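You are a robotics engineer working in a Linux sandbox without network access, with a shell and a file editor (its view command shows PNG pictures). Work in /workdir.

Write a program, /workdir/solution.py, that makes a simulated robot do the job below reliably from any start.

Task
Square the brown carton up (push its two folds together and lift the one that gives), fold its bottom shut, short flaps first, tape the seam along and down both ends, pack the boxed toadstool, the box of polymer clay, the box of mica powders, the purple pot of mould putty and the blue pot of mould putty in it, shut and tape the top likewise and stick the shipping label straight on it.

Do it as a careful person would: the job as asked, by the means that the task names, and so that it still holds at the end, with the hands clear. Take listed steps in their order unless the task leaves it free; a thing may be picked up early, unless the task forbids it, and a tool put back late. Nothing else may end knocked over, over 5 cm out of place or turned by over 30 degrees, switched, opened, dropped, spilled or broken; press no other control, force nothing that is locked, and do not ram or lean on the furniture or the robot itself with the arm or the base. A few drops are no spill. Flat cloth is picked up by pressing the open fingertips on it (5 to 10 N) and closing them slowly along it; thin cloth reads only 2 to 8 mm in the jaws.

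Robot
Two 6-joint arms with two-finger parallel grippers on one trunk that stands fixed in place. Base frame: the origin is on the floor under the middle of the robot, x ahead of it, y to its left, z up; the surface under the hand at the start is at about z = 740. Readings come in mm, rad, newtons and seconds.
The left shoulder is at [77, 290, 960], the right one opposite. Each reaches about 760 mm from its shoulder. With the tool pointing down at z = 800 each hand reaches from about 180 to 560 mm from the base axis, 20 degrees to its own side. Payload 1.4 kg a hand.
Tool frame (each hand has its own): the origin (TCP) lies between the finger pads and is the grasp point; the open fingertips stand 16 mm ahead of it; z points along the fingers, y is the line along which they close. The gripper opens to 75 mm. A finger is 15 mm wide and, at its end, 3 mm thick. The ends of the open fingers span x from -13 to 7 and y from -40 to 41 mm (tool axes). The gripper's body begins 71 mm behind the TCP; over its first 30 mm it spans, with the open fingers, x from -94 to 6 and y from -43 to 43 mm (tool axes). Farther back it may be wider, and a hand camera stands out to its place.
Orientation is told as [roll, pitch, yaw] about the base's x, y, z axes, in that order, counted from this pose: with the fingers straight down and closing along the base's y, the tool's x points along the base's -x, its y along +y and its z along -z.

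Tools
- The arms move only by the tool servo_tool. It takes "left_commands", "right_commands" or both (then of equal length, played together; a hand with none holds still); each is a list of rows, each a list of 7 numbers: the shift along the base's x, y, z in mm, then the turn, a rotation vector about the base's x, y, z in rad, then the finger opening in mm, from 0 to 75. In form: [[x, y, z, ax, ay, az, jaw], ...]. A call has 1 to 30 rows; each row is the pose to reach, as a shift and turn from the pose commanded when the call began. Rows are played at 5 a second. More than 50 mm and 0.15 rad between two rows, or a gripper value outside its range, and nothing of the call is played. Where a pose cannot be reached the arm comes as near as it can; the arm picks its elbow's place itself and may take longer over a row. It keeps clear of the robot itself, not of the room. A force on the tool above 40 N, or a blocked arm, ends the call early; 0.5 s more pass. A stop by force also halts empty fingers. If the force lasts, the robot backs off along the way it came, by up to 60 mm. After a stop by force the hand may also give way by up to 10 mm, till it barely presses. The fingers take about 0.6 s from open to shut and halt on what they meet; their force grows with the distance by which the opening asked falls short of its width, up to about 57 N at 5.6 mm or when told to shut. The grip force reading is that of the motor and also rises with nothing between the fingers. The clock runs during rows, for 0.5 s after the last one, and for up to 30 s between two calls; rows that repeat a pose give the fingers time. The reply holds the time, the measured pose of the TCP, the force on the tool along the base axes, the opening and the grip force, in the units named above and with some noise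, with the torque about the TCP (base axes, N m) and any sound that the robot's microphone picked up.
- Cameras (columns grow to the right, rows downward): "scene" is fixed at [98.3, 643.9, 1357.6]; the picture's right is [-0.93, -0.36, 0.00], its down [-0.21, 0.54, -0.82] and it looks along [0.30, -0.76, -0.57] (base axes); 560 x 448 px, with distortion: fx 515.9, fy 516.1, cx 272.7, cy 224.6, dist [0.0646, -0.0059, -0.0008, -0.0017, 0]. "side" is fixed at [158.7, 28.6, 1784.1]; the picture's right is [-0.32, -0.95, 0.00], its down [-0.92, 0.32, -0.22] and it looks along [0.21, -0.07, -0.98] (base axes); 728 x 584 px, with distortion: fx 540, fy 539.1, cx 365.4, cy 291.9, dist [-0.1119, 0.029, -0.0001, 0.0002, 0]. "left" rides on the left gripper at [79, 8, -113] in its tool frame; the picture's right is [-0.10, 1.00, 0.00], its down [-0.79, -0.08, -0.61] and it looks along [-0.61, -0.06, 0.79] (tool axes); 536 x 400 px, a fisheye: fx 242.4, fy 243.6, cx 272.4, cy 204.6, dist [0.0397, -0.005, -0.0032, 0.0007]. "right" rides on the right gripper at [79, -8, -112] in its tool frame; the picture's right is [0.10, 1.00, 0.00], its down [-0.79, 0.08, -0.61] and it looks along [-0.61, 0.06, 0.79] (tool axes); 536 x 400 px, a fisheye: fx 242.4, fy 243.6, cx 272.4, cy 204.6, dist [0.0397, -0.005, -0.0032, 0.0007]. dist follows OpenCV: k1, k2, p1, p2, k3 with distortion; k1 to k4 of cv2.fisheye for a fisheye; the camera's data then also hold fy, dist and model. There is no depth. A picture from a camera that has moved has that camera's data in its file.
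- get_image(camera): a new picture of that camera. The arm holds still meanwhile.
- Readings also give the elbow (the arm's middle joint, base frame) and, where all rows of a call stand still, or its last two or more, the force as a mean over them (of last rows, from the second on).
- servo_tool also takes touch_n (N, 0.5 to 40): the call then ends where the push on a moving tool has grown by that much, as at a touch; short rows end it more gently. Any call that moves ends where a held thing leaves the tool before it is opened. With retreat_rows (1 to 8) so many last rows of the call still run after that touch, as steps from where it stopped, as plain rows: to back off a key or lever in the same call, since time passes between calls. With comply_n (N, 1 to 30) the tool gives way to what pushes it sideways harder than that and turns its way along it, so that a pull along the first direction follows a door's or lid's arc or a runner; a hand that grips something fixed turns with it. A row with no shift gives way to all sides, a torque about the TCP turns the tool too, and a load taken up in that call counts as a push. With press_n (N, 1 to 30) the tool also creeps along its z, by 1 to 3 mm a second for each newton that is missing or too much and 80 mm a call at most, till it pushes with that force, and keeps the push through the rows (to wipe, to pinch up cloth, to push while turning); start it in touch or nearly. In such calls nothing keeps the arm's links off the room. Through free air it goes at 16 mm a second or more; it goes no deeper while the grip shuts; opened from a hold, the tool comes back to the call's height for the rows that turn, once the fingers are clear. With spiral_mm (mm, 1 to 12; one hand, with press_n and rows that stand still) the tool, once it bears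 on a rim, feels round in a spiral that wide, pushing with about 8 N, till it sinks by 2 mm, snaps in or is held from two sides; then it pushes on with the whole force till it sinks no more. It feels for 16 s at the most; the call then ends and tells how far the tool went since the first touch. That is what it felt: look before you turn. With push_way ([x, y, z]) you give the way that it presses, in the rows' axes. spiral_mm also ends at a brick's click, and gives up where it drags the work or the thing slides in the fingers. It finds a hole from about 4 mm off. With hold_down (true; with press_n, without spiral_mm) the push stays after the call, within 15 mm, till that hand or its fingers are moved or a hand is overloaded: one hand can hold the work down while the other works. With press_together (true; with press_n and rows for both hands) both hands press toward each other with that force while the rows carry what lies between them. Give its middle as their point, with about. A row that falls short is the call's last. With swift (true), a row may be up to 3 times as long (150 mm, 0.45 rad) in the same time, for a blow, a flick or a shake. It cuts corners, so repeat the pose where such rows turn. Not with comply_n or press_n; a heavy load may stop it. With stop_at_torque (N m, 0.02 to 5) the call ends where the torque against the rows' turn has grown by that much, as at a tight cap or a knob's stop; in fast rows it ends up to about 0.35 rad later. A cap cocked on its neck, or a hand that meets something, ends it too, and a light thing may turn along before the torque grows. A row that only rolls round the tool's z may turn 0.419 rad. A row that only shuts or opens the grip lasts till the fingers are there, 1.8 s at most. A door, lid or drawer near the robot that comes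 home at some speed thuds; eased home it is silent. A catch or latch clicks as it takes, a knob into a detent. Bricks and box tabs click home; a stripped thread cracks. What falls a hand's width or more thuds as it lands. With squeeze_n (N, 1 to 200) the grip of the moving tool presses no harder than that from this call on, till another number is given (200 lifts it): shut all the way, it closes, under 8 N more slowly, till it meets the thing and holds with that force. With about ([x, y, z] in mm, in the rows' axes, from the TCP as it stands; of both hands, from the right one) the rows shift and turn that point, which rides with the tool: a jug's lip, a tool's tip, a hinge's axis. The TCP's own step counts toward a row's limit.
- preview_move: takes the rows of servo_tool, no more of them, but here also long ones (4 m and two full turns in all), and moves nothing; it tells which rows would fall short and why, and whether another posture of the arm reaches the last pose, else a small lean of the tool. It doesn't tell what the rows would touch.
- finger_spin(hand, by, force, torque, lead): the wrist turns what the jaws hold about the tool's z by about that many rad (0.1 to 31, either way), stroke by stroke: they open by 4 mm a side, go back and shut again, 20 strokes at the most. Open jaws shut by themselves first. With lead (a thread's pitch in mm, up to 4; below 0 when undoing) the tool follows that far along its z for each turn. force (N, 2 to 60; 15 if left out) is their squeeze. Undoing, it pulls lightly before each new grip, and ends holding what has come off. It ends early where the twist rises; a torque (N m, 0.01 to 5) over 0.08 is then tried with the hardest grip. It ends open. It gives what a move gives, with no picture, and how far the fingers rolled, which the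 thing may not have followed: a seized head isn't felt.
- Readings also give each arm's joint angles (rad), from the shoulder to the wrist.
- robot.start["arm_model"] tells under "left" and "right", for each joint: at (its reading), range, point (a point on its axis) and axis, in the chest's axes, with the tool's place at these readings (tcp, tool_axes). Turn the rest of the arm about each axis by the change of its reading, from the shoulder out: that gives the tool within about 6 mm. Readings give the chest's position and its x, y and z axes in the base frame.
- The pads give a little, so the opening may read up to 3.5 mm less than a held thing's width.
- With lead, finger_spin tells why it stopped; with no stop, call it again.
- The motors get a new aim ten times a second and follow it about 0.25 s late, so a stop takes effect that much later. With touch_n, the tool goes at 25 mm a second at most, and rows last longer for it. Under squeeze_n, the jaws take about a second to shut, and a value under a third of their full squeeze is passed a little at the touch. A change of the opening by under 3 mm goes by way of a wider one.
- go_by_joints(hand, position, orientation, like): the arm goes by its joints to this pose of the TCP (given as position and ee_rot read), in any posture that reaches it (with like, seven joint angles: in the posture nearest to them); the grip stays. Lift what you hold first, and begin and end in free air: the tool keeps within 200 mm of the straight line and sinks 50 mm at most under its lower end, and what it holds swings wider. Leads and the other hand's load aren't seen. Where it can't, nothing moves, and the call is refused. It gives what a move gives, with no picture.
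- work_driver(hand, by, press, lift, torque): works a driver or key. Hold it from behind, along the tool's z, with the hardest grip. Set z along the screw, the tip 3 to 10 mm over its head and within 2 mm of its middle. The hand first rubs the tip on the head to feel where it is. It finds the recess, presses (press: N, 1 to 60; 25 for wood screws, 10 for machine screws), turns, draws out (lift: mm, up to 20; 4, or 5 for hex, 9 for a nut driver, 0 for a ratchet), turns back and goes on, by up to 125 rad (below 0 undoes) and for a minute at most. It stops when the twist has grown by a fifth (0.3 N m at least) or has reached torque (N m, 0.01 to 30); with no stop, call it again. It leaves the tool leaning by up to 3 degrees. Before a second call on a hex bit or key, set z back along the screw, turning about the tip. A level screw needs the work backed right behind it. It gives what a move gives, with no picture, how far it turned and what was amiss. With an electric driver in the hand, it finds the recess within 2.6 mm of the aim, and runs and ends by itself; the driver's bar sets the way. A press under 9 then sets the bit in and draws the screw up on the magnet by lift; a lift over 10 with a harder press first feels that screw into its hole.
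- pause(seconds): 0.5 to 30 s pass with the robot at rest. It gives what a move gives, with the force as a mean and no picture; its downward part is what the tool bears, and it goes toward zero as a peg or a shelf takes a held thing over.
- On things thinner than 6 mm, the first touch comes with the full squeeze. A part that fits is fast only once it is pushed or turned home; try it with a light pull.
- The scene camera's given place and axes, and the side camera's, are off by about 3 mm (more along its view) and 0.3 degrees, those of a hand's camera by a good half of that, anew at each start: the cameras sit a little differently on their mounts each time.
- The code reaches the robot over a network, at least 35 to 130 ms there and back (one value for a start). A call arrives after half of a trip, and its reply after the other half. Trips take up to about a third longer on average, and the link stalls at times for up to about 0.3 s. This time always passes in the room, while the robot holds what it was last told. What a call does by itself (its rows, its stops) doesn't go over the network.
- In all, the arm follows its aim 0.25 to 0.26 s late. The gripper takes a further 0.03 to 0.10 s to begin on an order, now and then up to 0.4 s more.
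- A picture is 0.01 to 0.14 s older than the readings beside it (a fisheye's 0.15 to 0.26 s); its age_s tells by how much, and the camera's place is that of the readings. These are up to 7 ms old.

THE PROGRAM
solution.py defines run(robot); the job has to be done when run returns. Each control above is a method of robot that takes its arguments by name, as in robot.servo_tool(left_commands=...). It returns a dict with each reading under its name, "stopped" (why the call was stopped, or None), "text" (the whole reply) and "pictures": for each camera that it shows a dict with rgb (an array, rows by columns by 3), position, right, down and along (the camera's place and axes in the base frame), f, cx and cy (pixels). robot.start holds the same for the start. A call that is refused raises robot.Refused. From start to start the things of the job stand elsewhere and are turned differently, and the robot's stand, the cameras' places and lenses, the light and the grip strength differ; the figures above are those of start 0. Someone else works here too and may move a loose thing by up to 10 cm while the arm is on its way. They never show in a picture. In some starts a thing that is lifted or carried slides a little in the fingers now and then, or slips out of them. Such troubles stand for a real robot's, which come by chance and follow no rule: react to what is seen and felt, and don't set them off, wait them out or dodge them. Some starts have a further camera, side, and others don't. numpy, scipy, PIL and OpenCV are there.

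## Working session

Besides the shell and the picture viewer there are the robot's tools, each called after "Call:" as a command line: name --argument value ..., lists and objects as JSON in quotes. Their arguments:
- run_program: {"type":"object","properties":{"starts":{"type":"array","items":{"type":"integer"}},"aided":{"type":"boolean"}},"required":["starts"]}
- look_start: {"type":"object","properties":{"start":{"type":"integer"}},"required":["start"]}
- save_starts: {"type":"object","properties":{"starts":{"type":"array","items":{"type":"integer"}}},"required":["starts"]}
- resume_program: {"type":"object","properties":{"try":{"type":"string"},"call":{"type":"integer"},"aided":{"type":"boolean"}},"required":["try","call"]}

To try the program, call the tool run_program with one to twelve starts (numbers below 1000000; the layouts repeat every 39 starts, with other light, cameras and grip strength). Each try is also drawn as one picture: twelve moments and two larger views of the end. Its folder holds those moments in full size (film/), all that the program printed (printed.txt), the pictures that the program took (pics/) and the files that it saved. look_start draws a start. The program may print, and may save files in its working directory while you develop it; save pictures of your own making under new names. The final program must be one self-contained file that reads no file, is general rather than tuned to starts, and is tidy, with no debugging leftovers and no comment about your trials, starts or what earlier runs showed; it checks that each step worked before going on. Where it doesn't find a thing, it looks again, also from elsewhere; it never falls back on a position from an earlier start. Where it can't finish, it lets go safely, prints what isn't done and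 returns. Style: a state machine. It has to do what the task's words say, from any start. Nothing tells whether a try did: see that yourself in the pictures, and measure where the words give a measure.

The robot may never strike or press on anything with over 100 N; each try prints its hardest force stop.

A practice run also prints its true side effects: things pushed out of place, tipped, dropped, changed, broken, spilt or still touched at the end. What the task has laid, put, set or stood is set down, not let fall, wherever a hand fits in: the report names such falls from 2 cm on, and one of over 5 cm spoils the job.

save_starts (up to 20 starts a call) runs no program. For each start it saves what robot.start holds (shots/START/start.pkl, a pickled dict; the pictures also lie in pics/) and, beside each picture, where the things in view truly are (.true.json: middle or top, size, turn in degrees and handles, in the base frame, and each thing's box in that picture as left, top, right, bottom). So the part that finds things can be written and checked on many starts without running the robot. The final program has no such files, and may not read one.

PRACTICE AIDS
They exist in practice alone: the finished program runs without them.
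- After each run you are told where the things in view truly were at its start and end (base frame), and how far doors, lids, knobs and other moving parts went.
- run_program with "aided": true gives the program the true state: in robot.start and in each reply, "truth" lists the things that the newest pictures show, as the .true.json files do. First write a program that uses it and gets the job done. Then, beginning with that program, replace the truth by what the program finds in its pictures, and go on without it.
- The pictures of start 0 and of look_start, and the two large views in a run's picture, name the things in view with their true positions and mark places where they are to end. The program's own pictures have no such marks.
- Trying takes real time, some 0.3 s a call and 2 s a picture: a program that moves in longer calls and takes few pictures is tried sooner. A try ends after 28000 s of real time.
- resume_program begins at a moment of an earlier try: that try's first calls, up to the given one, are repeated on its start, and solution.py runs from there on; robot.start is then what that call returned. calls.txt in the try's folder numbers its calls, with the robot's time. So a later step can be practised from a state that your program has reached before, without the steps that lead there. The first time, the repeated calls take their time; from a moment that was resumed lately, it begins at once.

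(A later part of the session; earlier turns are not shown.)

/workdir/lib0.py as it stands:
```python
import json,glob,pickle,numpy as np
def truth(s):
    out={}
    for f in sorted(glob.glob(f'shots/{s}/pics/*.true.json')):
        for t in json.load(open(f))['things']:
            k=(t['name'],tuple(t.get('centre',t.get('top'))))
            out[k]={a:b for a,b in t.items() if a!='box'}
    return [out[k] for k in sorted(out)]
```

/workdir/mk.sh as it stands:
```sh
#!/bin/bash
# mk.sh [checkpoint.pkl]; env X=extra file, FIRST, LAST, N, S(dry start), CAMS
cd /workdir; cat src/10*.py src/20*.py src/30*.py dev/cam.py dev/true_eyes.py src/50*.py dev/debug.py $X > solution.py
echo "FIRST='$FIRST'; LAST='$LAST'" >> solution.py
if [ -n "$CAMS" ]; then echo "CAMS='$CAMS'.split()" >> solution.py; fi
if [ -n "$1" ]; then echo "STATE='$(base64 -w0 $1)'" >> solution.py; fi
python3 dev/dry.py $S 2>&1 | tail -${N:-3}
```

```bash
cd /workdir; cat src/30_things.py dev/true_eyes.py dev/debug.py dev/cam.py
```

```text
# ---------------------------------------------------------------- the things of the job

TABLE = 740.0
LEFT, RIGHT, FAR, NEAR = range(4)
LYING, BOTTOM_UP, ON_ITS_BACK, UPRIGHT = 0, 90, 180, 270


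@dataclass
class Carton:
    """The opened carton: its middle, the heading of its length, the angle between its walls, its roll about its
    length, and how far the four flaps at its upper end are folded in."""
    x: float
    y: float
    heading: float
    corner: float = 90.0
    roll: float = LYING
    flaps: tuple = (0.0, 0.0, 0.0, 0.0)
    sealed: bool = False

    @property
    def axes(self):
        """Toward the left end, toward the bottom, and across."""
        return turn(Z, self.heading) @ turn(X, self.roll)

    @property
    def middle(self):
        below = 127 if self.roll < ON_ITS_BACK else 52.5
        return vec(self.x, self.y, TABLE + (75 * sin(self.corner) + 3.5) * abs(cos(self.roll)) + below * abs(sin(self.roll)))

    @property
    def up(self):
        """The direction toward the end that is worked on."""
        return self.axes[:, 1] * (1 if self.roll < ON_ITS_BACK else -1)

    @property
    def across(self):
        """The direction of the short walls."""
        return self.axes @ vec(-cos(self.corner), 0, sin(self.corner)) * (1 if self.roll < ON_ITS_BACK else -1)

    def frame(self):
        """The middle of the upper end, the direction toward the left end, and that toward the far side."""
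        t = self.axes[:, 0]
        return self.middle + 50.5 * Z, t, np.cross(t, Z)

    def side(self, k):
        """A wall's middle, its outward normal and its width."""
        t, bottom, _ = self.axes.T
        offset, along, width = (107 * t, self.across, 154) if k in (LEFT, RIGHT) else (77 * self.across, t, 214)
        offset = offset if k in (LEFT, FAR) else -offset
        out = np.cross(along, bottom)
        return self.middle + offset, out * np.sign(out @ offset), width

    def on_flap(self, k, angle, radius, gap=0.0):
        """A point on the middle line of an upper flap at that angle, and the flap's outward normal."""
        (middle, out, _), up = self.side(k), self.up
        normal = out * cos(angle) + up * sin(angle)
        hinge = middle + (47 if k in (LEFT, RIGHT) else 50.5) * up
        return hinge + radius * (up * cos(angle) - out * sin(angle)) + gap * normal, normal

    def walls(self):
        up, ends = self.up, (-127 if self.roll < ON_ITS_BACK else -50.5, 50.5)
        return [Block("wall", middle + np.mean(ends) * up, (4, np.ptp(ends), width),
                      np.column_stack([out, up, np.cross(out, up)])) for middle, out, width in map(self.side, range(4))]

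    def body(self):
        return self.walls() + [Block("core", self.middle, (170, 101, 120), self.axes)]

    def flap(self, k, angle=None):
        middle, normal = self.on_flap(k, self.flaps[k] if angle is None else angle, 38)
        _, out, width = self.side(k)
        along = np.cross(self.up, out)
        return Block("flap", middle, (4, width - 6, 76), np.column_stack([normal, along, np.cross(normal, along)]))

    def boards(self):
        return self.walls() + [self.flap(k) for k in range(4)]

    def blocks(self):
        return self.boards() + self.body()[4:]

    def with_flap(self, k, angle):
        return replace(self, flaps=self.flaps[:k] + (angle,) + self.flaps[k + 1:])

    def sheared(self, corner, held):
        """What it becomes when the angle between its walls changes while one wall stays."""
        x, y, _ = self.middle + self.side(held)[0] - replace(self, corner=corner).side(held)[0]
        return replace(self, x=x, y=y, corner=corner)

    def on_the_way(self, goal, count):
        return [replace(self, **{name: getattr(self, name) * (1 - s) + getattr(goal, name) * s
                                 for name in ("x", "y", "heading", "roll")}) for s in np.linspace(0, 1, count)]


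@dataclass
class Flat:
    """The carton as it lies flat."""
    x: float
    y: float
    heading: float

    def blocks(self):
        return [Block("flat", (self.x, self.y, TABLE + 6), (362, 253, 12), turn(Z, self.heading))]

    def opened(self, corner):
        """What it becomes when its right fold is raised."""
        shift = 75 - 75 * cos(corner)
        return Carton(self.x + shift * cos(self.heading), self.y + shift * sin(self.heading), self.heading, corner)


@dataclass
class Gun:
    """The tape gun on its side. Its frame has the origin in the roll's middle, x along the handle toward the nose."""
    x: float
    y: float
    heading: float
    GRIP, ROLLER, WEIGHT = vec(-89, -27, -14), vec(105, -60, -1), vec(-19, -12, 0)
    BALLS = np.array([(105, -60, 0, 27), (65, -40, 0, 27), (0, 0, 0, 58), (-130, -27, 0, 20), (-178, -27, 0, 20)], float)

    @property
    def axes(self):
        return turn(Z, self.heading)

    def at(self, point):
        return vec(self.x, self.y, TABLE + 29) + point @ self.axes.T

    def blocks(self):
        parts = (((-125, -27, -4), (130, 22, 34), 0), ((0, 0, 0), (106, 60, 58), 0), ((0, 0, 0), (106, 60, 58), 60),
                 ((0, 0, 0), (106, 60, 58), 120), ((75, -44, 0), (92, 26, 58), -28))
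        return [Block("gun", self.at(vec(*middle)), size, turn(Z, self.heading + a)) for middle, size, a in parts]


@dataclass
class Item:
    """A thing to be packed."""
    name: str
    size: tuple
    x: float = 0.0
    y: float = 0.0
    heading: float = 0.0
    level: float = TABLE

    @property
    def round(self):
        return self.size[0] == self.size[1]

    @property
    def top(self):
        return vec(self.x, self.y, self.level + self.size[2])

    def blocks(self):
        size, turns = (vec(0.95, 0.5, 1) * self.size, (0, 60, 120)) if self.round else (self.size, (0,))
        return [Block(self.name, self.top - self.size[2] / 2 * Z, size, turn(Z, self.heading + a)) for a in turns]


class Eyes:
    def __init__(s,rig):
        s.rig=rig; s.front=320
        s.furniture=[Block('table',(820,0,640),(1000,2000,200)),Block('bar',(0,0,840),(240,900,120)),Block('post',(0,0,1200),(70,70,700)),Block('printer',(710,-285,778),(150,120,76)),Block('board',(810,100,860),(6,420,280),turn(Y,25))]
    def carton(s,guess):
        T=snap(JOB[0],'carton',('side','scene','left','right')); k=true_carton(TRUTH,guess)
        if not DRY and (abs(k.corner-guess.corner)>20 or abs(TRUTH['brown carton']['tilt']-min(guess.roll,360-guess.roll))>10 or np.abs(np.subtract(k.flaps,guess.flaps)).max()>25): raise Trouble('unexpected')
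        return k
    def on_table(s,p): return np.minimum(p[...,0]-s.front,395-p[...,1])
    def item(s,guess):
        if DRY: return guess
        r=JOB[0].rig.robot.get_image(camera='side')
        c=[t for t in r['truth'] if t['name'][:8]==guess.name[:8] and 'size' in t and norm(vec(*t['centre'])-guess.top)<50]
        print('  item',[(vec(*t['centre'])-guess.top+guess.size[2]/2*Z,round((t['yaw']-guess.heading+90)%180-90),t.get('tilt')) for t in c])
        return replace(guess,x=c[0]['centre'][0],y=c[0]['centre'][1],heading=c[0]['yaw']) if c else guess
    def gun(s,guess):
        snap(JOB[0],'gun',('right',)); return true_gun(TRUTH)
    def gun_in_hand(s,grip):
        g=turn(Y,3).T@grip
        return g,TIP+(Gun.ROLLER-Gun.GRIP)@g
def setup(job):
    T=TRUTH; c=T['brown carton']; t=turn(Z,c['yaw']+180)@X; m=vec(*c['centre'])-75*t
    job.carton=Flat(m[0],m[1],c['yaw']+180); job.gun=job.gun_home=true_gun(T)
    job.items=[Item(n,tuple(v['size']),*v['centre'][:2],v['yaw']) for n,v in T.items() if n.startswith(('box','pot'))]
    for a in job.rig.arms: a.offset=CAL1[a.side]; a.rest_where_it_is()
import pickle, time, sys, base64, zlib
np.set_printoptions(precision=1,suppress=True,linewidth=200)
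CAL1={'left':vec(4,-20,10,-35,0,10)/1000,'right':vec(-18,-8,0,-17,-30,-29)/1000}
TRUTH={}; HEARD=[]; JOB=[None]; COUNT=[0]; DRY=False; CAMS=('scene',)
def note(rig,reply,rows):
    if max(r[2] for r in rows)>.9: HEARD.append('strain %.2f'%max(r[2] for r in rows)); DRY and print(HEARD.pop(),sys._getframe(3).f_code.co_name,sys._getframe(3).f_lineno)
    HEARD.extend(l[7:] if l.startswith('heard') else l[:90] for l in reply['text'].split('\n') if l.startswith(('heard','right hand','left hand','stopped')))
def rated(arm,score,R):
    if DRY: print('  rated',sys._getframe(2).f_code.co_name,arm.side,'%.2f'%score,R[:,2],R[:,0])
    elif score<.3: print('  tight',sys._getframe(2).f_code.co_name,sys._getframe(2).f_lineno,arm.side,'%.2f'%score)
def upd(r):
    seen={}
    for t in r.get('truth',[]):
        n=t['name'].replace('brown carton ','')
        if n in seen and 'pot' in n: n+='2'
        seen[n]=t
    for n in ('right wall','back wall'):
        if n in seen and 'left wall' not in seen: seen['left wall']={'now':seen[n]['now'] if n[0]=='r' else 180-seen[n]['now']}
    TRUTH.update(seen); return seen
def true_gun(T):
    g=T['red tape gun']; p=vec(*g['centre'])+turn(Z,g['yaw'])@vec(37,9,0); return Gun(p[0],p[1],g['yaw'])
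def true_carton(T,guess):
    if DRY: return guess
    c=T['brown carton']; k=replace(guess,x=0,y=0,heading=(c['yaw']+180)%360,corner=T['left wall']['now'])
    m=vec(*c['centre'])+76.5*k.across*(-1 if k.roll>=180 else 1)
    end=' top flap' if k.roll>=180 else ' bottom flap'; names=('left','right')+(('front','back') if k.roll>=180 else ('back','front'))
    return replace(k,x=m[0],y=m[1],flaps=tuple(T.get(n+end,{'now':0})['now'] for n in names))
def snap(job,tag,cams=None,save=False):
    if DRY: return {}
    seen={}
    for c in cams or CAMS:
        r=job.rig.robot.get_image(camera=c); seen.update(upd(r))
        cv2.imwrite(f's{COUNT[0]:02d}_{tag}_{c}.png',r['pictures'][c]['rgb'][...,::-1])
    c=seen.get('brown carton')
    print(COUNT[0],tag,' '.join('%s=%.0f'%(''.join(w[0] for w in n.split()[:2]),t['now']) for n,t in sorted(seen.items()) if abs(t.get('now',0))>2.5 and n not in('back wall','right wall')), ('(%d,%d,%d|%d,%d)'%(*c['centre'],c['yaw']+180,c['tilt'])) if c else '', *['%s(%d,%d,%d)w%.0f'%(a.side[0],*np.round(a.pose()[0]-a.p),a.width) for a in job.rig.arms],'+'.join(HEARD).replace(', ',''))
    COUNT[0]+=1; HEARD.clear()
    return seen
class Counted:
    def __init__(s,robot,n,first):
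        s._r=robot; s.n=n; s.start={**first,**robot.start}; s.Refused=robot.Refused
    def __getattr__(s,k):
        f=getattr(s._r,k)
        def g(*a,**kw): s.n+=1; return f(*a,**kw)
        return g
def pack_state(o):
    import io
    class P(pickle.Pickler):
        def persistent_id(s,x):
            if isinstance(x,Counted): return 'robot'
            if isinstance(x,type) and x.__module__==Job.__module__: return x.__name__
    b=io.BytesIO(); P(b).dump(o); return zlib.compress(b.getvalue())
def unpack_state(data,robot):
    import io
    class U(pickle.Unpickler):
        def persistent_load(s,k): return robot if k=='robot' else globals()[k]
    return U(io.BytesIO(zlib.decompress(data))).load()
def checkpoint(job,name):
    if DRY: return
    n=job.rig.robot.n; open(f'ck_{n}.pkl','wb').write(pack_state((job,name,n,TRUTH,COUNT[0]))); print('CK',n,name)
def begin(robot):
    robot=Counted(robot,0,{})
    if 'STATE' in globals():
        job,name,robot.n,T,COUNT[0]=unpack_state(base64.b64decode(STATE),robot); TRUTH.update(T)
    else:
        upd(robot.start); job=Job(robot); setup(job); name='ready_gun'
    JOB[0]=job; job.__dict__.setdefault("slots",None)
    return job,name
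def run(robot):
    job,name=begin(robot); state=getattr(job,globals().get('FIRST') or name)
    while state and state.__name__!=globals().get('LAST'):
        try: state=state()
        except Trouble as e:
            import traceback; print('TROUBLE',e,[(f.name,f.lineno) for f in traceback.extract_tb(e.__traceback__)[1:]]); return
        checkpoint(job,state.__name__ if state else None)
def limits(arm,p,R,jaw,blocks,rise=(0,)):
    out=[]
    for h in rise:
        c,r=arm.balls(arm.angles(p+h*Z,R),jaw); w=arm.room_wanted(); hb=arm.hand_balls(jaw)
        for j,b in enumerate(blocks):
            g=b.distance(c)-r; i=(g/w).argmin(); out.append((round(g[i]/w[i],2),round(g[i],1),h,b.name,j,hb[i].round().tolist() if i<len(hb) else i-len(hb)))
    print('   limits',*[str(o).replace('np.float64','') for o in sorted(out,key=lambda o:o[0])[:3]])
import numpy as np, cv2


class View:
    """One picture with its camera."""

    def __init__(self, picture):
        self.rgb = np.ascontiguousarray(picture["rgb"])
        self.p = np.array(picture["position"], float)
        u, _, vt = np.linalg.svd(np.column_stack([picture[k] for k in ("right", "down", "along")]))
        self.R = u @ vt
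        self.f = np.array([picture["f"], picture.get("fy", picture["f"])], float)
        self.c = np.array([picture["cx"], picture["cy"]], float)
        self.dist = np.r_[np.array(picture.get("dist", []), float), np.zeros(5)][:5]
        self.fisheye = picture.get("model") == "fisheye"

    def project(self, points):
        """Pixels of points of the base frame; far outside the picture for what the lens cannot see."""
        c = (np.asarray(points, float) - self.p) @ self.R
        k = self.dist
        if self.fisheye:
            r = np.hypot(c[..., 0], c[..., 1]) + 1e-9
            t = np.arctan2(r, c[..., 2])
            t2 = t * t
            uv = c[..., :2] * (t * (1 + t2 * (k[0] + t2 * (k[1] + t2 * (k[2] + t2 * k[3])))) / r)[..., None]
            bad = t > 1.5
        else:
            depth = np.maximum(c[..., 2], 1e-3)
            x, y = c[..., 0] / depth, c[..., 1] / depth
            r2 = x * x + y * y
            bad = r2 > 2
            r2 = np.minimum(r2, 2)
            gain = 1 + r2 * (k[0] + r2 * (k[1] + r2 * k[4]))
            uv = np.stack([x * gain + 2 * k[2] * x * y + k[3] * (r2 + 2 * x * x),
                           y * gain + k[2] * (r2 + 2 * y * y) + 2 * k[3] * x * y], -1)
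        return np.where(bad[..., None], -1e4, uv * self.f + self.c)

    def rays(self, pixels):
        uv = ((np.asarray(pixels, float) - self.c) / self.f).reshape(-1, 1, 2)
        if self.fisheye:
            xy = cv2.fisheye.undistortPoints(uv, np.eye(3), self.dist[:4])
        else:
            xy = cv2.undistortPoints(uv, np.eye(3), self.dist)
        d = np.c_[xy.reshape(-1, 2), np.ones(len(xy))] @ self.R.T
        return d / np.linalg.norm(d, axis=1, keepdims=True)

    def on_level(self, pixels, z):
        d = self.rays(pixels)
        return self.p + d * ((z - self.p[2]) / d[:, 2:])

    def sample(self, points, image=None):
        uv = self.project(points).astype(np.float32)
        return cv2.remap(self.rgb if image is None else image, uv[..., 0], uv[..., 1], cv2.INTER_LINEAR)
```

```bash
cd /workdir; sed -n 1,290p src/50_job.py
```

```text
# ---------------------------------------------------------------- the job

# How a hand holds an item: its lean (degrees) about the line of closing, and how far along the item from its middle.
HOLDS = np.array([(lean, shift) for lean in range(-15, 51, 5) for shift in (0, 0.15, 0.3)])
Transfer = namedtuple("Transfer", "score arm take put")


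def likeness(choices, R):
    """1 for the same orientation, 0 for a quarter turn away."""
    return (np.einsum("nij,ij->n", choices, R) - 1) / 2


def all_of(ball_sets):
    return [np.concatenate(part) for part in zip(*ball_sets)]


def pushing(force):
    """A waypoint that only changes the push."""
    return None, None, None, force


def jaws(width):
    """Waypoints that give the fingers time to reach an opening."""
    return [(None, None, width)] * 5


class Job:
    """The state machine. Each state is a method that returns the next one."""

    def __init__(self, robot):
        self.rig = Rig(robot)
        self.left, self.right = self.rig.arms
        self.eyes = Eyes(self.rig)
        self.carton = self.gun = self.gun_home = self.grip = None
        self.items, self.packed, self.slots = [], [], None

    # ------------------------------------------------------------ planning

    def room(self, but=None):
        """Everything that stands around, the carton excepted."""
        loose = self.items + ([self.gun] if self.gun and self.grip is None else [])
        return self.eyes.furniture + [block for thing in loose if thing is not but for block in thing.blocks()]

    def choose(self, arm, points, choices, jaw, avoid=(), touched=(), others=None, turns=np.eye(3), liking=0, but=None):
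        """The tool orientation that leaves most room along a stroke."""
        score = arm.rate(np.reshape(points, (-1, 3)), turns @ choices[:, None], jaw, self.room(but) + list(avoid),
                         touched, others)
        best = (score + liking).argmax()
        rated(arm, score[best], choices[best])  # DEBUG
        if score[best] < -5:
            raise Trouble(f"the {arm.side} hand finds no posture for its work")
        return choices[best]

    def go(self, arm, p, R, jaw, speed=220):
        self.rig.go(arm, p, R, jaw, self.room() + (self.carton.blocks() if self.carton else []), speed)

    def stand_back(self, *arms):
        for arm in arms:
            arm.steer(TIP)
            place = vec(330, arm.sign * 330, 1010)
            if norm(arm.p - place) > 1:
                self.go(arm, place, tool_axes(vec(0.6, -0.2 * arm.sign, -1), x=-X), 75)

    def site(self):
        """A free place for the standing carton that both arms reach, with its length toward the left shoulder."""
        x, y = np.mgrid[240:580:10, -340:40:10].reshape(2, -1)
        c = np.column_stack([x, y, np.full(x.shape, TABLE + 20)])
        to_left, to_right = ((arm.base - c) * vec(1, 1, 0) for arm in self.rig.arms)
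        t = unit(to_left)
        a, b = np.mgrid[-1:1:7j, -1:1:7j].reshape(2, -1, 1, 1)
        outline = c + a * 110 * t + b * 92 * np.cross(t, Z)
        free = gaps(outline, 0, [block for block in self.room() if block.name != "table"]).min(0)
        inside = outline[..., 0].min(0) - self.eyes.front
        cost = (np.hypot(norm(to_left) - 545, 0.5 * (norm(to_right) - 420))
                + 3 * np.maximum(35 - free, 0) + 10 * np.maximum(15 - free, 0) + 10 * np.maximum(12 - inside, 0))
        best = cost.argmin()
        return dict(x=x[best], y=y[best], heading=bearing(t[best]))

    # ------------------------------------------------------------ the carton

    def square(self):
        """Pushes the two folds together, lifts the right one, and bends the walls past square so that they stay.

        The carton only gives if each fold is pushed at the height of its crease. So one finger of each hand stands on
        the table, and the jaws are opened till the tip of the other one is at that height."""
        flat, left, right, move = self.carton, self.left, self.right, self.rig.move
        t = turn(Z, flat.heading) @ X
        n = np.cross(t, Z)
        c, shift = vec(flat.x, flat.y, TABLE), -45 * t

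        def fold(angle):
            return c - (30 + 150 * cos(angle)) * t + (3.5 + 150 * sin(angle)) * Z

        stop = c + 187 * t + 3.5 * Z
        leans = np.mgrid[20:36:5, 0:41:5].reshape(2, -1).T
        for arm, height, stroke in ((left, 3.5, [stop + 6 * Z, stop + shift + 15 * Z]),
                                    (right, 9, [fold(2) + 6 * Z - 8 * t, fold(60), fold(90), fold(135) + shift])):
            ahead = -arm.sign * t
            choices = np.array([turn(t, -back) @ tool_axes(ahead * sin(out) - Z * cos(out), x=0.25 * ahead * (back > 0) - n)
                                for out, back in leans])
            R = self.choose(arm, stroke, choices, 0, liking=(leans[:, 0] - leans[:, 1]) / 100)
            jaw = max(0, height / abs(R[2, 1]) - 6)
            arm.steer(vec(5 if R[2, 0] < -0.02 else -3, -arm.sign * (jaw / 2 + 3), 16))
            self.go(arm, stroke[0] + 50 * Z, R, jaw)
        move({left: [(stop + 8 * Z,)], right: [(fold(2) - 8 * t + 8 * Z,)]})
        move({left: [(stop - 2 * Z, None, None, -6 * Z), pushing(-6 * Z - 4 * t)],
              right: [(fold(2) - 8 * t, None, None, -3.5 * Z), (fold(2) + 7 * t, None, None, 8 * t - 3.5 * Z)]}, speed=15)
        snap(self, "push")  # DEBUG
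        c = c + right.pose()[0] - fold(2)
        for steps in (((10, 8), (12, 22), (14, 22), (22, 13), (35, 7), (50, 5)), ((63, 4), (77, 3), (90, 3))):
            move({left: [pushing(-6 * Z - 0.85 * force * t) for _, force in steps],
                  right: [(fold(a), None, None, force * t - a / 30 * Z) for a, force in steps]}, speed=40)
            snap(self, "up")  # DEBUG
        move({left: [(stop + 15 * Z, None, None, -2 * t), (stop + shift + 15 * Z, None, None, -5 * t), pushing(NO_PUSH)],
              right: [(), (right.p + shift,)]}, speed=40)
        move({left: [(left.p + 20 * t + 50 * Z,), (left.p + 130 * t + 150 * Z,)]})
        move({right: [(fold(a) + shift, None, None, 2 * t - 3 * Z) for a in range(99, 136, 9)]}, speed=60)
        snap(self, "over")  # DEBUG
        move({right: [(fold(a) + shift, None, None, NO_PUSH) for a in range(120, 79, -10)]
              + [(fold(80) + shift + 40 * Z - 20 * t,)]}, speed=80)
        self.carton = self.eyes.carton(replace(flat, x=c[0] + shift[0], y=c[1] + shift[1]).opened(80))
        return self.stand_up

    def lifts(self, poses):
        """How high the carton has to be raised in each pose to clear what stands around."""
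        around = [block for block in self.room() if block.name != "table"]
        for pose in poses:
            corners = np.concatenate([wall.corners() for wall in pose.walls()])
            points = (corners[:, None] + corners) / 2
            yield next((h for h in range(14, 70, 8) if gaps(points + h * Z, 0, around).min() > 12), 70) * Z

    def stand_up(self):
        """Pinches the upper flap of the end that faces the robot and swings the carton onto its other end."""
        start, arm, move = self.carton, self.left, self.rig.move
        goal = replace(start, roll=start.roll + 90, **self.site())
        poses, bends = start.on_the_way(goal, 7), np.linspace(30, 10, 7)
        turns = np.array([pose.axes @ turn(X, bend) for pose, bend in zip(poses, bends)])
        turns = turns @ turns[0].T
        pinch = np.array([pose.on_flap(FAR, -bend, 60)[0] + 15 * pose.axes[:, 0] for pose, bend in zip(poses, bends)])
        carried = pinch + list(self.lifts(poses))
        first, normal = start.on_flap(FAR, start.flaps[FAR] - 8, 60)[0] + 15 * start.axes[:, 0], start.on_flap(FAR, -30, 0)[1]
        choices = closing_along(normal, 3)
        self.stand_back(self.right)
        arm.steer(PAD)
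        R = self.choose(arm, [first, *carried[2:5:2], pinch[-1]], choices[choices[:, :, 2] @ start.up < -0.35], 20,
                        turns=turns[::2])
        self.go(arm, first + 45 * start.up + 10 * Z, R, 60)
        move({arm: [(first,), (pinch[0], None, 20)] + jaws(0)}, speed=40)
        snap(self, "pinched")  # DEBUG
        move({arm: [(p, B @ R) for p, B in zip(carried, turns)]}, speed=70)
        snap(self, "carried")  # DEBUG
        move({arm: [(pinch[-1] - 4 * Z,), ()] + jaws(50)
              + [(pinch[-1] + 50 * Z,)]}, speed=40)
        self.carton = self.eyes.carton(goal)
        return self.fold_short_flaps

    def pinch_flap(self, arm, k):
        """Takes hold of a long flap's upper edge, leaning away from the other hand."""
        carton = self.carton
        p, normal = carton.on_flap(k, -13, 60)
        own_side, choices = arm.sign * carton.axes[:, 0], closing_along(normal, 3)
        p, choices = p + 60 * own_side, choices[choices[:, 2, 2] < -0.5]
        arm.steer(PAD)
        R = self.choose(arm, [p, p + 45 * Z], choices, 20, [carton.flap(LEFT), carton.flap(RIGHT)],
                        liking=-choices[:, :, 2] @ own_side)
        self.go(arm, p + 45 * Z, R, 55)
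        self.rig.move({arm: [(p,), ()] + jaws(0)}, speed=50)

    def bend_short_flap(self, arm, k):
        """Bends a short flap in so far that it stays nearly level, while the other hand holds the near flap."""
        carton, holder = self.carton, self.rig.other(arm)
        self.stand_back(arm)
        self.pinch_flap(holder, NEAR)

        def tip(angle):
            bent = carton.sheared(np.interp(angle, (0, 30), (carton.corner, 89)), NEAR).with_flap(k, angle)
            p, normal = bent.on_flap(k, angle, 60 - max(angle, 0) / 25, 6)
            aside = np.interp(angle, (40, 100), (55 if max(carton.flaps[:2]) < 50 else 20, 0))
            return p - aside * bent.across, -normal * np.interp(angle, (0, 20, 136), (0, 2, 5)), bent

        axes = []
        for angle in (136, 75, 30, 0):
            p, _, bent = tip(angle)
            axes.insert(0, self.choose(arm, p, ANY_WAY, 0, (), bent.boards(), holder.balls(),
                                       liking=2 * likeness(ANY_WAY, axes[0]) if axes else 0))
        angles = np.linspace(min(carton.flaps[k], 40) - 22, 136, 14)
        axes = Slerp((angles[0], 55, 100, 136), Rotation.from_matrix(axes))(angles).as_matrix()
        path = [(tip(a)[0], R, None, tip(a)[1]) for a, R in zip(angles, axes)]
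        self.go(arm, *path[0][:2], 0)
        self.rig.move({arm: path, holder: [pushing(push * vec(-0.7, -0.7, 0) - 2 * Z) for *_, push in path]}, speed=50)
        snap(self, "bent")  # DEBUG
        self.rig.move({arm: [(p, R, None, NO_PUSH) for p, R, *_ in path[:5:-1]], holder: [pushing(NO_PUSH)]}, speed=70)
        self.carton = tip(76)[2]
        self.stand_back(arm)
        self.rig.move({holder: jaws(50) + [(holder.p + 45 * Z,)]})
        self.carton = self.eyes.carton(self.carton)

    def fold_short_flaps(self):
        for arm, k in ((self.right, RIGHT), (self.left, LEFT)):
            if self.carton.flaps[k] < 66:
                self.bend_short_flap(arm, k)
                return self.fold_short_flaps
        return self.fold_long_flaps

    def fold_long_flaps(self):
        """Shuts the long flaps over the short ones; ends with the left hand holding both down."""
        carton, left, right, move = self.carton, self.left, self.right, self.rig.move
        top, t, n = carton.frame()

        self.stand_back(left)
        right.steer(TIP)
        between = top - 32 * carton.across - 13 * Z
        R = self.choose(right, [between, between + 45 * Z], closing_along(carton.side(LEFT)[1], 3), 75,
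                        [carton.flap(FAR, a) for a in (0, 20, 40)] + [carton.flap(NEAR)])
        self.go(right, between + 45 * Z, R, 75)
        move({right: [(between, None, None, -3 * Z)]}, speed=40)
        snap(self, "pressed")  # DEBUG

        angles = np.linspace(carton.flaps[FAR], 60, 5)
        left.steer(PAD)
        corner = np.array([carton.on_flap(FAR, a, 62)[0] + 93 * t for a in angles])
        turns = np.array([turn(-t, a) for a in angles])
        choices = closing_along(n, 5)
        R = self.choose(left, corner, choices, 6, [carton.flap(NEAR, a) for a in (0, 20, 40, 60)], carton.body(),
                        right.balls(), turns, -0.5 * choices[:, :, 2] @ t)
        self.go(left, corner[0] - 45 * turns[0] @ R[:, 2], turns[0] @ R, 45)
        move({left: [(corner[0],), ()] + jaws(0)}, speed=50)
        move({left: [(corner[i], turns[i] @ R, None, -(i + 1) * Z) for i in range(1, 5)]}, speed=50)
        move({right: [(between + 45 * Z - 10 * n, None, None, NO_PUSH)]})
        snap(self, "far")  # DEBUG

        self.carton = replace(carton, flaps=(88, 88, 60, carton.flaps[NEAR]))
        hinge = carton.on_flap(FAR, 0, 0)[0]
        left.steer(PAD + left.R.T @ (hinge - left.p))
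        plough = ((-112, 58, 0, 0), (-95, 58, 3, 1), (-80, 56, 6, 2), (-60, 53, 6, 3), (-35, 48, 5, 4), (-22, 30, 4, 6),
                  (-20, 15, 2, 8), (-20, 3, 0, 10))
        way = [(top + out * n + up * Z, None, None, ahead * n - down * Z) for out, up, ahead, down in plough]
        choices = np.array([tool_axes(-Z + lean * n, x=-n) for lean in (0.2, 0.3, 0.4, 0.5)])
        self.go(right, way[0][0], self.choose(right, [w[0] for w in way], choices, 0, liking=-choices[:, :, 2] @ n), 0)
        move({right: way[1:], left: [pushing(-4 * Z - ahead * n) for _, _, ahead, _ in plough[1:]]}, speed=50)
        snap(self, "near")  # DEBUG
        left.steer(PAD)
        eased = carton.on_flap(FAR, 35, 62)[0] + 93 * t
        move({right: [pushing(-13 * Z)], left: [(eased, turn(-t, 35) @ R, None, NO_PUSH), *jaws(20), (eased + 40 * t,)]},
             speed=50)

        self.carton = replace(carton, flaps=(90, 90, 34, 90))
        left.steer(TIP)
        angles = (25, 45, 60, 75, 90)
        way = [carton.on_flap(FAR, a, 66 - a / 8, 5) for a in angles]
        points = np.array([p for p, _ in way]) - 24 * n + 65 * t
        choices = closing_along(n)
        R = self.choose(left, points, choices, 45, (), carton.body(), right.balls(), liking=-choices[:, 2, 2])
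        self.go(left, points[0] + 25 * Z, R, 45)
        move({left: [(p, None, None, -normal * (a - 25) / 10) for p, (_, normal), a in zip(points, way, angles)]}, speed=50)
        move({left: [pushing(-9.5 * Z)], right: [pushing(NO_PUSH), (right.p + 40 * Z - 50 * n - 40 * t,)]})
        self.carton = self.eyes.carton(replace(carton, flaps=(90, 90, 90, 90)))
        return self.tape

    # ------------------------------------------------------------ the tape gun

    def take_gun(self, grip):
        """Grips the handle; grip gives the tool's axes in the gun's frame."""
        arm, gun = self.right, self.gun
        arm.steer(TIP)
        self.go(arm, gun.at(Gun.GRIP) + 70 * Z, gun.axes @ grip, 65)
        self.rig.move({arm: [(gun.at(Gun.GRIP),), ()] + jaws(0)}, speed=60)
        self.grip = grip
        balls = np.column_stack([TIP + (Gun.BALLS[:, :3] - Gun.GRIP) @ grip, Gun.BALLS[:, 3]])
        arm.load = Load(0.45, TIP + (Gun.WEIGHT - Gun.GRIP) @ grip, balls)
        self.rig.move({arm: [(arm.p + 25 * Z,)]}, speed=50)

    def lay_gun(self, gun):
        arm = self.right
        arm.steer(TIP)
        if arm.p[2] > TABLE + 60:
            self.go(arm, gun.at(Gun.GRIP) + 70 * Z, gun.axes @ self.grip, 0, speed=150)
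        self.rig.move({arm: [(gun.at(Gun.GRIP) + 25 * Z, gun.axes @ self.grip), (gun.at(Gun.GRIP),)]}, speed=60)
        arm.load, self.grip, self.gun = Load(), None, gun
        self.rig.move({arm: [(), ()] + jaws(65) + [(arm.p + 80 * Z,)]})
        self.gun = self.eyes.gun(gun)

    def ready_gun(self):
        """Turns the gun on the table till the wrist can take it the way that taping needs."""
        arm, gun = self.right, self.gun
        places = [replace(gun, y=gun.y - 30, heading=gun.heading + a) for a in range(0, 100, 5)]
        place = next(p for p in places if arm.slack(arm.angles(p.at(Gun.GRIP), p.axes @ TAPING_GRIP)) > 0.1)
        self.take_gun(PLAIN_GRIP)
        self.lay_gun(place)
        return self.square
```

```bash
cd /workdir; sed -n 291,491p src/50_job.py; cat dev/dry.py dev/sub.py dev/off.py
```

```text
    def tape(self):
        """Rolls one strip up one end, along the seam and down the other end, while the left hand steadies the carton."""
        carton, left, right, move = self.carton, self.left, self.right, self.rig.move
        top, t, n = carton.frame()
        self.take_gun(TAPING_GRIP)
        move({right: [(right.p + 70 * Z,)]})
        right.steer(TIP + (Gun.ROLLER - Gun.GRIP) @ self.grip)

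        def roller(along, up, tilt, ahead=0.0, down=0.0):
            nose = -t * cos(tilt) - Z * sin(tilt)
            axes = np.column_stack([nose, np.cross(nose, n), -n])
            return top + along * t + up * Z, axes @ self.grip, None, ahead * t - down * Z

        middle, choices = top + 10 * t + 5 * Z, closing_along(n, 3)
        R = self.choose(left, middle, choices, 45, (), carton.body(), liking=-choices[:, 2, 2])
        move({left: [(middle, R)]}, speed=40)
        self.go(right, *roller(-150, -42, 85)[:2], 0, speed=150)
        self.grip, point = self.eyes.gun_in_hand(self.grip)
        right.steer(point)
        move({right: [roller(-140, -42, 85)]})
        snap(self, "gun", save=True)  # DEBUG
        move({right: [roller(-121, -42, 85), roller(-120, -42, 85, 5), (), roller(-120, 0, 85, 5), roller(-118, 10, 85, 2, 0),
                      roller(-108, 17, 85), roller(-102, 13, 85, 0, 6), roller(-60, 13, 85, 0, 6)],
              left: [(), pushing(-9.5 * Z - 2 * t), (), (), pushing(-9.5 * Z)]}, speed=30)
        snap(self, "begun")  # DEBUG
        stroke = [roller(102, 13, 38, 1, 7), roller(110, 13, 38, 1, 3), roller(120, 8, 38, 1, 1), roller(123, -8, 38, 0, 0.5),
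                  roller(120, -10, 38, -5), roller(120, -48, 38, -5, 1)]
        move({left: [pushing(NO_PUSH), (left.p + 30 * Z + 20 * t,)]})
        passing = [right.balls(right.angles(*roller(s, 13, 85 - (s + 60) * 47 / 162)[:2])) for s in range(-60, 125, 20)]
        beside = top + 50 * t + 58 * n + 5 * Z
        R = self.choose(left, beside, ANY_WAY, 0, (), carton.body(), all_of(passing),
                        liking=-0.5 * ANY_WAY[:, 2, 2])
        self.go(left, beside + 25 * Z, R, 0)
        move({left: [(beside,), pushing(-9.5 * Z)]}, speed=50)
        snap(self, "beside")  # DEBUG
        move({right: stroke[:1]}, speed=40)
        snap(self, "along")  # DEBUG
        move({right: stroke[1:], left: [(), pushing(-9.5 * Z + 2 * t)]}, speed=30)
        snap(self, "down")  # DEBUG
        move({right: [roller(124, -48, 38), roller(175, -25, 38)], left: [pushing(-9.5 * Z)]}, speed=60)
        move({left: [pushing(NO_PUSH), (left.p + 40 * Z + 30 * n,)], right: [(), roller(175, 50, 38)]})
        self.lay_gun(self.gun)
        self.stand_back(left, right)
        self.carton = self.eyes.carton(replace(carton, sealed=True))
        return self.turn_over if carton.roll == BOTTOM_UP else self.label

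    def turn_over(self):
        """Takes the carton between two fingertips, below its middle, and rolls it over till it hangs bottom down."""
        start, move = self.carton, self.rig.move
        goal = replace(start, roll=UPRIGHT, flaps=(0, 0, 0, 0), **self.site())
        _, t, n = start.frame()
        foot = start.middle - 127 * Z

        def both(p, along=t, force=4.5):
            return {arm: [(p + arm.sign * 112 * along, None, None, -arm.sign * force * along)] for arm in self.rig.arms}

        for arm in self.rig.arms:
            out = arm.sign * t
            arm.steer(TIP)
            beyond = Block("carton", foot + 20 * n, (217, 300, 560), turn(Z, start.heading))
            R = self.choose(arm, [foot + 112 * out + p for p in (85 * Z, 150 * Z + 53 * n)], ANY_WAY, 0, (), [beyond],
                            liking=-0.6 * ANY_WAY[:, 2, 2])
            self.go(arm, foot + 135 * out + 85 * Z, R, 0)
        move(both(foot + 85 * Z, force=0), speed=30)
        move(both(foot + 85 * Z), speed=30)
        for a in (10, 20, 30):
            move(both(foot + 77 * n + turn(t, a) @ (85 * Z - 77 * n)), speed=50)
        snap(self, "rolled")  # DEBUG
        move(both(foot + 53 * n + 150 * Z), speed=30)
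        snap(self, "lifted")  # DEBUG
        move(both(goal.middle + 85 * Z, goal.axes[:, 0]), speed=50)
        snap(self, "back")  # DEBUG
        move(both(goal.middle + 40 * Z, goal.axes[:, 0]), speed=30)
        move({arm: [pushing(NO_PUSH), (arm.p + 30 * arm.sign * goal.axes[:, 0],)] for arm in self.rig.arms}, speed=40)
        self.carton = self.eyes.carton(goal)
        return self.flare_flaps

    # ------------------------------------------------------------ packing

    def flare_flaps(self):
        """Pulls opposite flaps apart, which makes room for a hand between them."""
        for pair in ((FAR, NEAR), (LEFT, RIGHT)):
            carton, paths, others = self.carton, {}, None
            self.stand_back(self.left)
            for arm, k in zip((self.right, self.left), pair[::-1]):
                arm.steer(TIP)
                aside = 35 * arm.sign * carton.axes[:, 0] * (k in (FAR, NEAR))
                (first, _), (touch, _), (last, out) = (carton.on_flap(k, a, 56, -7) for a in (carton.flaps[k] + 18, carton.flaps[k], -30))
                stroke = np.array([first + 35 * Z, first, last]) + aside
                R = self.choose(arm, stroke, ANY_WAY, 0, (), carton.with_flap(k, -45).boards(), others, liking=-ANY_WAY[:, 2, 2])
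                others = all_of(arm.balls(arm.angles(p, R), 0) for p in stroke)
                self.go(arm, stroke[0], R, 0)
                paths[arm] = [(stroke[1],), (touch + aside,), (stroke[2], None, None, 4 * out), (), (),
                              (stroke[1], None, None, NO_PUSH), (stroke[0],)]
            self.rig.move(paths, speed=40)
            self.carton = carton.with_flap(pair[0], -14).with_flap(pair[1], -14)
        self.stand_back(self.left, self.right)
        self.carton = self.eyes.carton(self.carton)
        return self.pack

    def plan_slots(self):
        """Places along and across the carton, in the order of packing: two rows, the farthest boxes at the far end."""
        first, second, third, *pots = sorted(self.items, key=lambda item: (item.round, -norm(item.top - self.left.base)))
        short, long = sorted((first, second), key=lambda item: item.size[0])
        return {short.name: (short.size[0] / 2 - 97, 35), long.name: (long.size[0] / 2 - 98, -35),
                third.name: (90 - third.size[0] / 2, -35),
                pots[0].name: (70, 33), pots[1].name: (short.size[0] / 2 - 27, 35)}

    def grips(self, arm, item, taking, but=None):
        """For each of HOLDS on an item, the best pose of a hand and its rating."""
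        inside = item.level > TABLE
        blocks = self.carton.boards() + ([b for thing in self.packed for b in thing.blocks()] if inside else self.room(but))
        offs = (0,) if item.round else (-14, -7, 0, 7, 14) if taking else (-4, 0, 4)
        yaws = [a + b for a in (0, 180) for b in ((0,) if not item.round else range(-20, 21, 5) if inside else range(0, 180, 15))]
        yaw, off, side = np.radians([(item.heading + a, b, c) for a in yaws for b in offs for c in (-15, -8, 0, 8, 15)]).T
        axes = about(2, yaw + off) @ about(0, side) @ about(1, -np.radians(HOLDS[:, :1])) @ DOWN
        points = item.top - 10 * Z + HOLDS[:, 1:, None] * (0 if item.round else item.size[0]) * about(2, yaw)[:, :, 0]
        strokes = points.reshape(-1, 1, 3) + np.outer((0, 35, 70, 110) if inside else (0, 55), Z)
        score = arm.rate(strokes, axes.reshape(-1, 1, 3, 3), item.size[1] + (7 if inside else 20), blocks).reshape(len(HOLDS), -1)
        score = np.minimum(score + 0.2 * inside, 0.9) - (0.3 if inside else 1) * abs(side) - abs(off)
        best = np.arange(len(HOLDS)), score.argmax(1)
        return score[best], list(zip(points[best], axes[best]))

    def transfer_plan(self, arm, takes, puts):
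        """The best pair of grips to take an item and to set it down; it may be tilted a little in between."""
        tilt, shift = np.moveaxis(abs(HOLDS[:, None] - HOLDS), -1, 0)
        score = (np.minimum.outer(takes[0], puts[0]) + 0.2 * np.add.outer(takes[0], puts[0])) / 1.4 - (tilt / 22) ** 2 - 50 * shift
        i, j = np.unravel_index(score.argmax(), score.shape)
        return Transfer(score[i, j], arm, takes[1][i], puts[1][j])

    def free_spots(self, item, arm):
        """Free places on the table for an item, the handiest for an arm first."""
        x, y = np.mgrid[200:640:15, -380:380:15].reshape(2, -1)
        spots = np.column_stack([x, y, np.full(x.shape, TABLE + 20)])
        free = gaps(spots, 0, [b for b in self.room(item) + self.carton.blocks() if b.name != "table"])
        fit = (free > item.size[0] / 2 + 30) & (self.eyes.on_table(spots) > 45)
        spots, cost = spots[fit], (abs(norm((spots - arm.base)[:, :2]) - 400) - 2 * np.minimum(free, 110))[fit]
        cost += 3 * np.maximum(norm((spots - self.rig.other(arm).base)[:, :2]) - 580, 0)
        for _ in range(8):
            if len(spots):
                spot = spots[cost.argmin()]
                spots, cost = (part[norm(spots - spot) > 50] for part in (spots, cost))
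                for a in (0,) if item.round else (0, -45, 45, 90):
                    yield replace(item, x=spot[0], y=spot[1], heading=bearing(spot - arm.base) + a)

    def way_in(self, item, slot):
        """Where to put an item next and how: into its slot, or else where a hand can take it anew for that."""
        arms = self.rig.arms
        takes, puts = ({arm: self.grips(arm, thing, thing is item, item) for arm in arms} for thing in (item, slot))
        best = max((self.transfer_plan(arm, takes[arm], puts[arm]) for arm in arms), key=lambda plan: plan.score)
        packer, goal, worth = max(arms, key=lambda arm: puts[arm][0].max()), slot, best.score + 0.25
        for spot in self.free_spots(item, packer):
            if worth > min(0.55, puts[packer][0].max()):
                break
            second = self.transfer_plan(packer, self.grips(packer, spot, True, item), puts[packer])
            for arm in arms:
                if min(second.score, takes[arm][0].max()) > worth:
                    first = self.transfer_plan(arm, takes[arm], self.grips(arm, spot, False, item))
                    if min(first.score, second.score) > worth:
                        best, goal, worth = first, spot, min(first.score, second.score)
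        if worth < -0.5:
            raise Trouble(f"no grip takes the {item.name} into the carton")
        return best, goal

    def pack(self):
        if not self.items:
            return self.fold_short_flaps
        carton, move = self.carton, self.rig.move
        self.slots = self.slots or self.plan_slots()
        item = next(item for name in self.slots for item in self.items if item.name == name)
        (along, across), (top, t, n) = self.slots[item.name], carton.frame()
        x, y, _ = top + along * t + across * n
        plan, goal = self.way_in(item, replace(item, x=x, y=y, heading=carton.heading, level=TABLE + 8))
        arm, (take, take_axes), (put, put_axes) = plan.arm, plan.take, plan.put
        print(item.name, arm.side, "%.2f" % plan.score, goal.top, take_axes[:, 2], put_axes[:, 2])  # DEBUG
        self.stand_back(self.rig.other(arm))
        arm.steer(PAD)
        self.go(arm, take + 55 * Z, take_axes, min(75, item.size[1] + 24))
        move({arm: [(take,), ()] + jaws(0)}, speed=50)
        arm.load = Load(0.1, PAD, [(*PAD + take_axes.T @ (item.top - 15 * Z - take), item.size[0] / 2)])
        self.items.remove(item)
        move({arm: [(take + 55 * Z,)]}, speed=70)
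        above = [arm.eased(put + height * Z, put_axes) for height in ((195, 110, 50) if goal.level > TABLE else (55,))]
        self.go(arm, *above[0], 0, speed=150)
        move({arm: above}, speed=70)
        move({arm: [(put,), ()]}, speed=35)
        snap(self, "put", (arm.side,))  # DEBUG
        arm.load = Load()
        move({arm: jaws(item.size[1] + 9) + [(put + 30 * Z,)]}, speed=35)
        move({arm: above[::-1]})
        (self.packed if goal.level > TABLE else self.items).append(self.eyes.item(goal))
        self.carton = self.eyes.carton(carton)
        return self.pack

    def label(self):
        return None


PLAIN_GRIP = turn(Y, -10) @ DOWN
TAPING_GRIP = turn(Y, -15) @ turn(Z, 180) @ DOWN
import sys,pickle,os,numpy as np,time
sys.path.insert(0,'/workdir'); import solution as S
class Fake:
    class Refused(Exception): pass
    def __init__(s,n):
        s.start=pickle.load(open(f'/workdir/shots/{n}/start.pkl','rb'))
        from lib0 import truth
        s.start['truth']=truth(n) if not hasattr(S,'STATE') else []; s.r=dict(s.start); s.r['text']='time'
        s.ch={k:S.Chain(s.start,k) for k in ('left','right')}
        s.q={k:np.array(s.start[k+'_joint angles'])[S.Chain.JOINTS] for k in s.ch}; s.cmd={k:s.ch[k].forward(s.q[k])[:2] for k in s.ch}
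        if hasattr(S,'STATE'):
            import base64
            for d in S.unpack_state(base64.b64decode(S.STATE),None)[0].rig.arms: s.cmd[d.side]=d.sent; s.r[d.side+"_joint angles"]=np.insert(d.q,2,0)
    def servo_tool(s,**k):
        for a in s.ch:
            if a+'_commands' in k:
                p,R=s.cmd[a]
                for row in k[a+'_commands']:
                    s.cmd[a]=(p+row[:3],S.rot(row[3:6])@R); s.q[a]=s.ch[a].inverse(*s.cmd[a])
                s.r[a+'_joint angles']=np.insert(s.q[a],2,0); s.r[a+'_grip_width']=row[6]; s.r[a+'_position']=s.cmd[a][0]
                s.r[a+'_ee_rot']=S.Rotation.from_matrix(s.cmd[a][1]@S.DOWN).as_euler('xyz'); n=len(k[a+'_commands'])
        s.r['time']+=n/5+.5
        return dict(s.r)
    def pause(s,seconds): s.r['time']+=seconds; return dict(s.r)
    def get_image(s,camera): return dict(s.r)
    def preview_move(s,**k): return dict(s.r)
    def go_by_joints(s,**k): return dict(s.r)
f=Fake(int(sys.argv[1]) if len(sys.argv)>1 else 1); os.makedirs('/tmp/dry',exist_ok=True); os.chdir('/tmp/dry')
S.DRY=True; S.Eyes.gun=lambda s,g:g
t=time.time(); S.run(f); print('time',f.r['time'],'cpu',time.time()-t)
def sub(f,a,b,n=1):
    import glob
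    f=glob.glob('/workdir/src/%s*.py'%f)[0] if f.isdigit() else '/workdir/'+f
    s=open(f).read(); assert s.count(a)>=1,('missing',a); assert n==0 or s.count(a)==n,('count',s.count(a),a); open(f,'w').write(s.replace(a,b))
def method(f,name,text):
    import glob,re
    f=glob.glob('/workdir/src/%s*.py'%f)[0]; s=open(f).read()
    m=list(re.finditer(r'^( *)def %s\(.*?(?=^\1(?:def |@|# ---|class )|^\S|\Z)'%name,s,re.S|re.M)); assert len(m)==1,(name,len(m)); m=m[0]
    old=m.group(0); open(f,'w').write(s[:m.start()]+(text.strip('\n')+old[len(old.rstrip('\n')):] if text else '')+s[m.end():])
import sys,pickle; sys.path.insert(0,'/workdir')
exec(open('/workdir/src/10_geometry.py').read()); exec(open('/workdir/src/20_arm.py').read())
np.set_printoptions(precision=2,suppress=True,linewidth=220)
ST=pickle.load(open('/workdir/shots/1/start.pkl','rb'))
L,R=Arm(ST,'left'),Arm(ST,'right')
W0=[Block('table',(800,0,640),(1300,2000,200)),Block('bar',(0,0,840),(240,900,120)),Block('post',(0,0,1200),(70,70,700))]
def gun_axes(t,phi):
    c,s=cos(phi),sin(phi); u=-(t*c+Z*s); v=Z*c-t*s
    return np.column_stack([u,v,np.cross(u,v)])
XS=(280,330,380,430,480); YS=(50,0,-50,-100,-150,-200,-250)
def show(f,psis):
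    print('      '+' | '.join(('psi %d'%p).ljust(4*len(YS)) for p in psis))
    for x in XS: print(x,' ',' | '.join(''.join(('%4d'%(100*v) if v>-.3 else '   .') for v in [f(vec(x,y,0),vec(cos(p),sin(p),0),vec(sin(p),-cos(p),0)) for y in YS]) for p in psis))
exec(open('/workdir/src/30_things.py').read())
from lib0 import truth
def layout(s):
    T={t['name'].replace('brown carton ',''):t for t in truth(s)}
    items=[Item(t['name'],tuple(t['size']),*t['centre'][:2],t['yaw']) for t in truth(s) if t['name'].startswith(('box','pot'))]
    ref={'brown carton':(75,0),'back bottom flap':(-75,89),'front bottom flap':(75,89),'front top flap':(75,-89),'left wall':(105,0),'inside':(75,45)}
    k=next(k for k in ref if k in T)
    if 'yaw' in T[k]: h=T[k]['yaw']+180
    else: a=T[k]['axis']; h=math.degrees(math.atan2(a[1],a[0]))%180
    m=vec(*T[k].get('centre',T[k].get('top')))-turn(Z,h)@vec(*ref[k],0)
    return Flat(m[0],m[1],h),items
```

View /workdir/start0/pics/000_side.png

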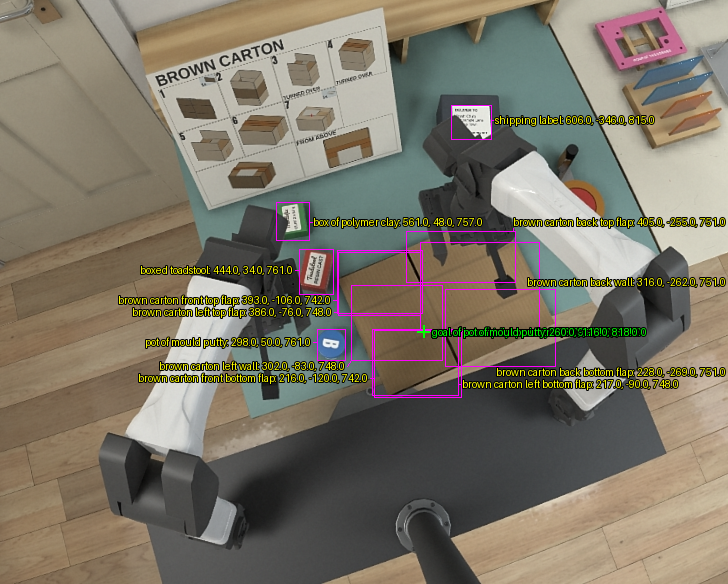

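```bash
cd /workdir; FIRST=flare_flaps LAST=fold_short_flaps N=30 CAMS=scene ./mk.sh runs/048_start1/ck_157.pkl; ls runs/050_start1 runs/048_start1 | head -50; cat lib0.py
```

```text
  rated flare_flaps right 1.19 [ 0.4  0.2 -0.9] [ 0.1 -1.  -0.1]
  rated flare_flaps left 1.12 [ 0.2 -0.5 -0.9] [-1.  -0.1 -0.2]
  rated flare_flaps right 1.21 [ 0.5  0.2 -0.9] [-0.1 -1.  -0.2]
  rated flare_flaps left 1.06 [ 0.2 -0.3 -0.9] [-0.9 -0.4 -0. ]
boxed toadstool left 0.59 [533.  -96.6 790. ] [ 0.6 -0.3 -0.8] [ 0.6 -0.2 -0.7]
box of mica powders left 0.33 [ 486.3 -148.8  780. ] [ 0.1 -0.8 -0.6] [ 0.5 -0.6 -0.6]
box of polymer clay left -0.02 [396.5 -70.7 782. ] [ 0.1 -0.1 -1. ] [-0.  -0.3 -1. ]
pot of mould putty right 0.52 [432.8 -12.2 790. ] [ 0.6  0.4 -0.7] [-0.3  0.6 -0.7]
pot of mould putty2 left 0.90 [380. 145. 782.] [-0.1 -0.2 -1. ] [-0.2 -0.2 -1. ]
pot of mould putty2 right 0.77 [480.2 -50.7 790. ] [ 0.1  0.1 -1. ] [ 0.2  0.2 -1. ]
time 213.70000000000005 cpu 11.440975189208984
runs/048_start1:
calls.txt
ck_157.pkl
film
film.png
pics
printed.txt
s24_rolled_scene.png
s25_lifted_scene.png
s26_back_scene.png
s27_carton_left.png
s27_carton_right.png
s27_carton_scene.png
s27_carton_side.png
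solution.py

runs/050_start1:
calls.txt
ck_174.pkl
ck_189.pkl
ck_203.pkl
film
film.png
pics
printed.txt
s28_put_left.png
s29_carton_left.png
s29_carton_right.png
s29_carton_scene.png
s29_carton_side.png
s30_put_left.png
s31_carton_left.png
s31_carton_right.png
s31_carton_scene.png
s31_carton_side.png
s32_put_left.png
s33_carton_left.png
s33_carton_right.png
s33_carton_scene.png
s33_carton_side.png
s34_put_left.png
solution.py
import json,glob,pickle,numpy as np
def truth(s):
    out={}
    for f in sorted(glob.glob(f'shots/{s}/pics/*.true.json')):
        for t in json.load(open(f))['things']:
            k=(t['name'],tuple(t.get('centre',t.get('top'))))
            out[k]={a:b for a,b in t.items() if a!='box'}
    return [out[k] for k in sorted(out)]
```

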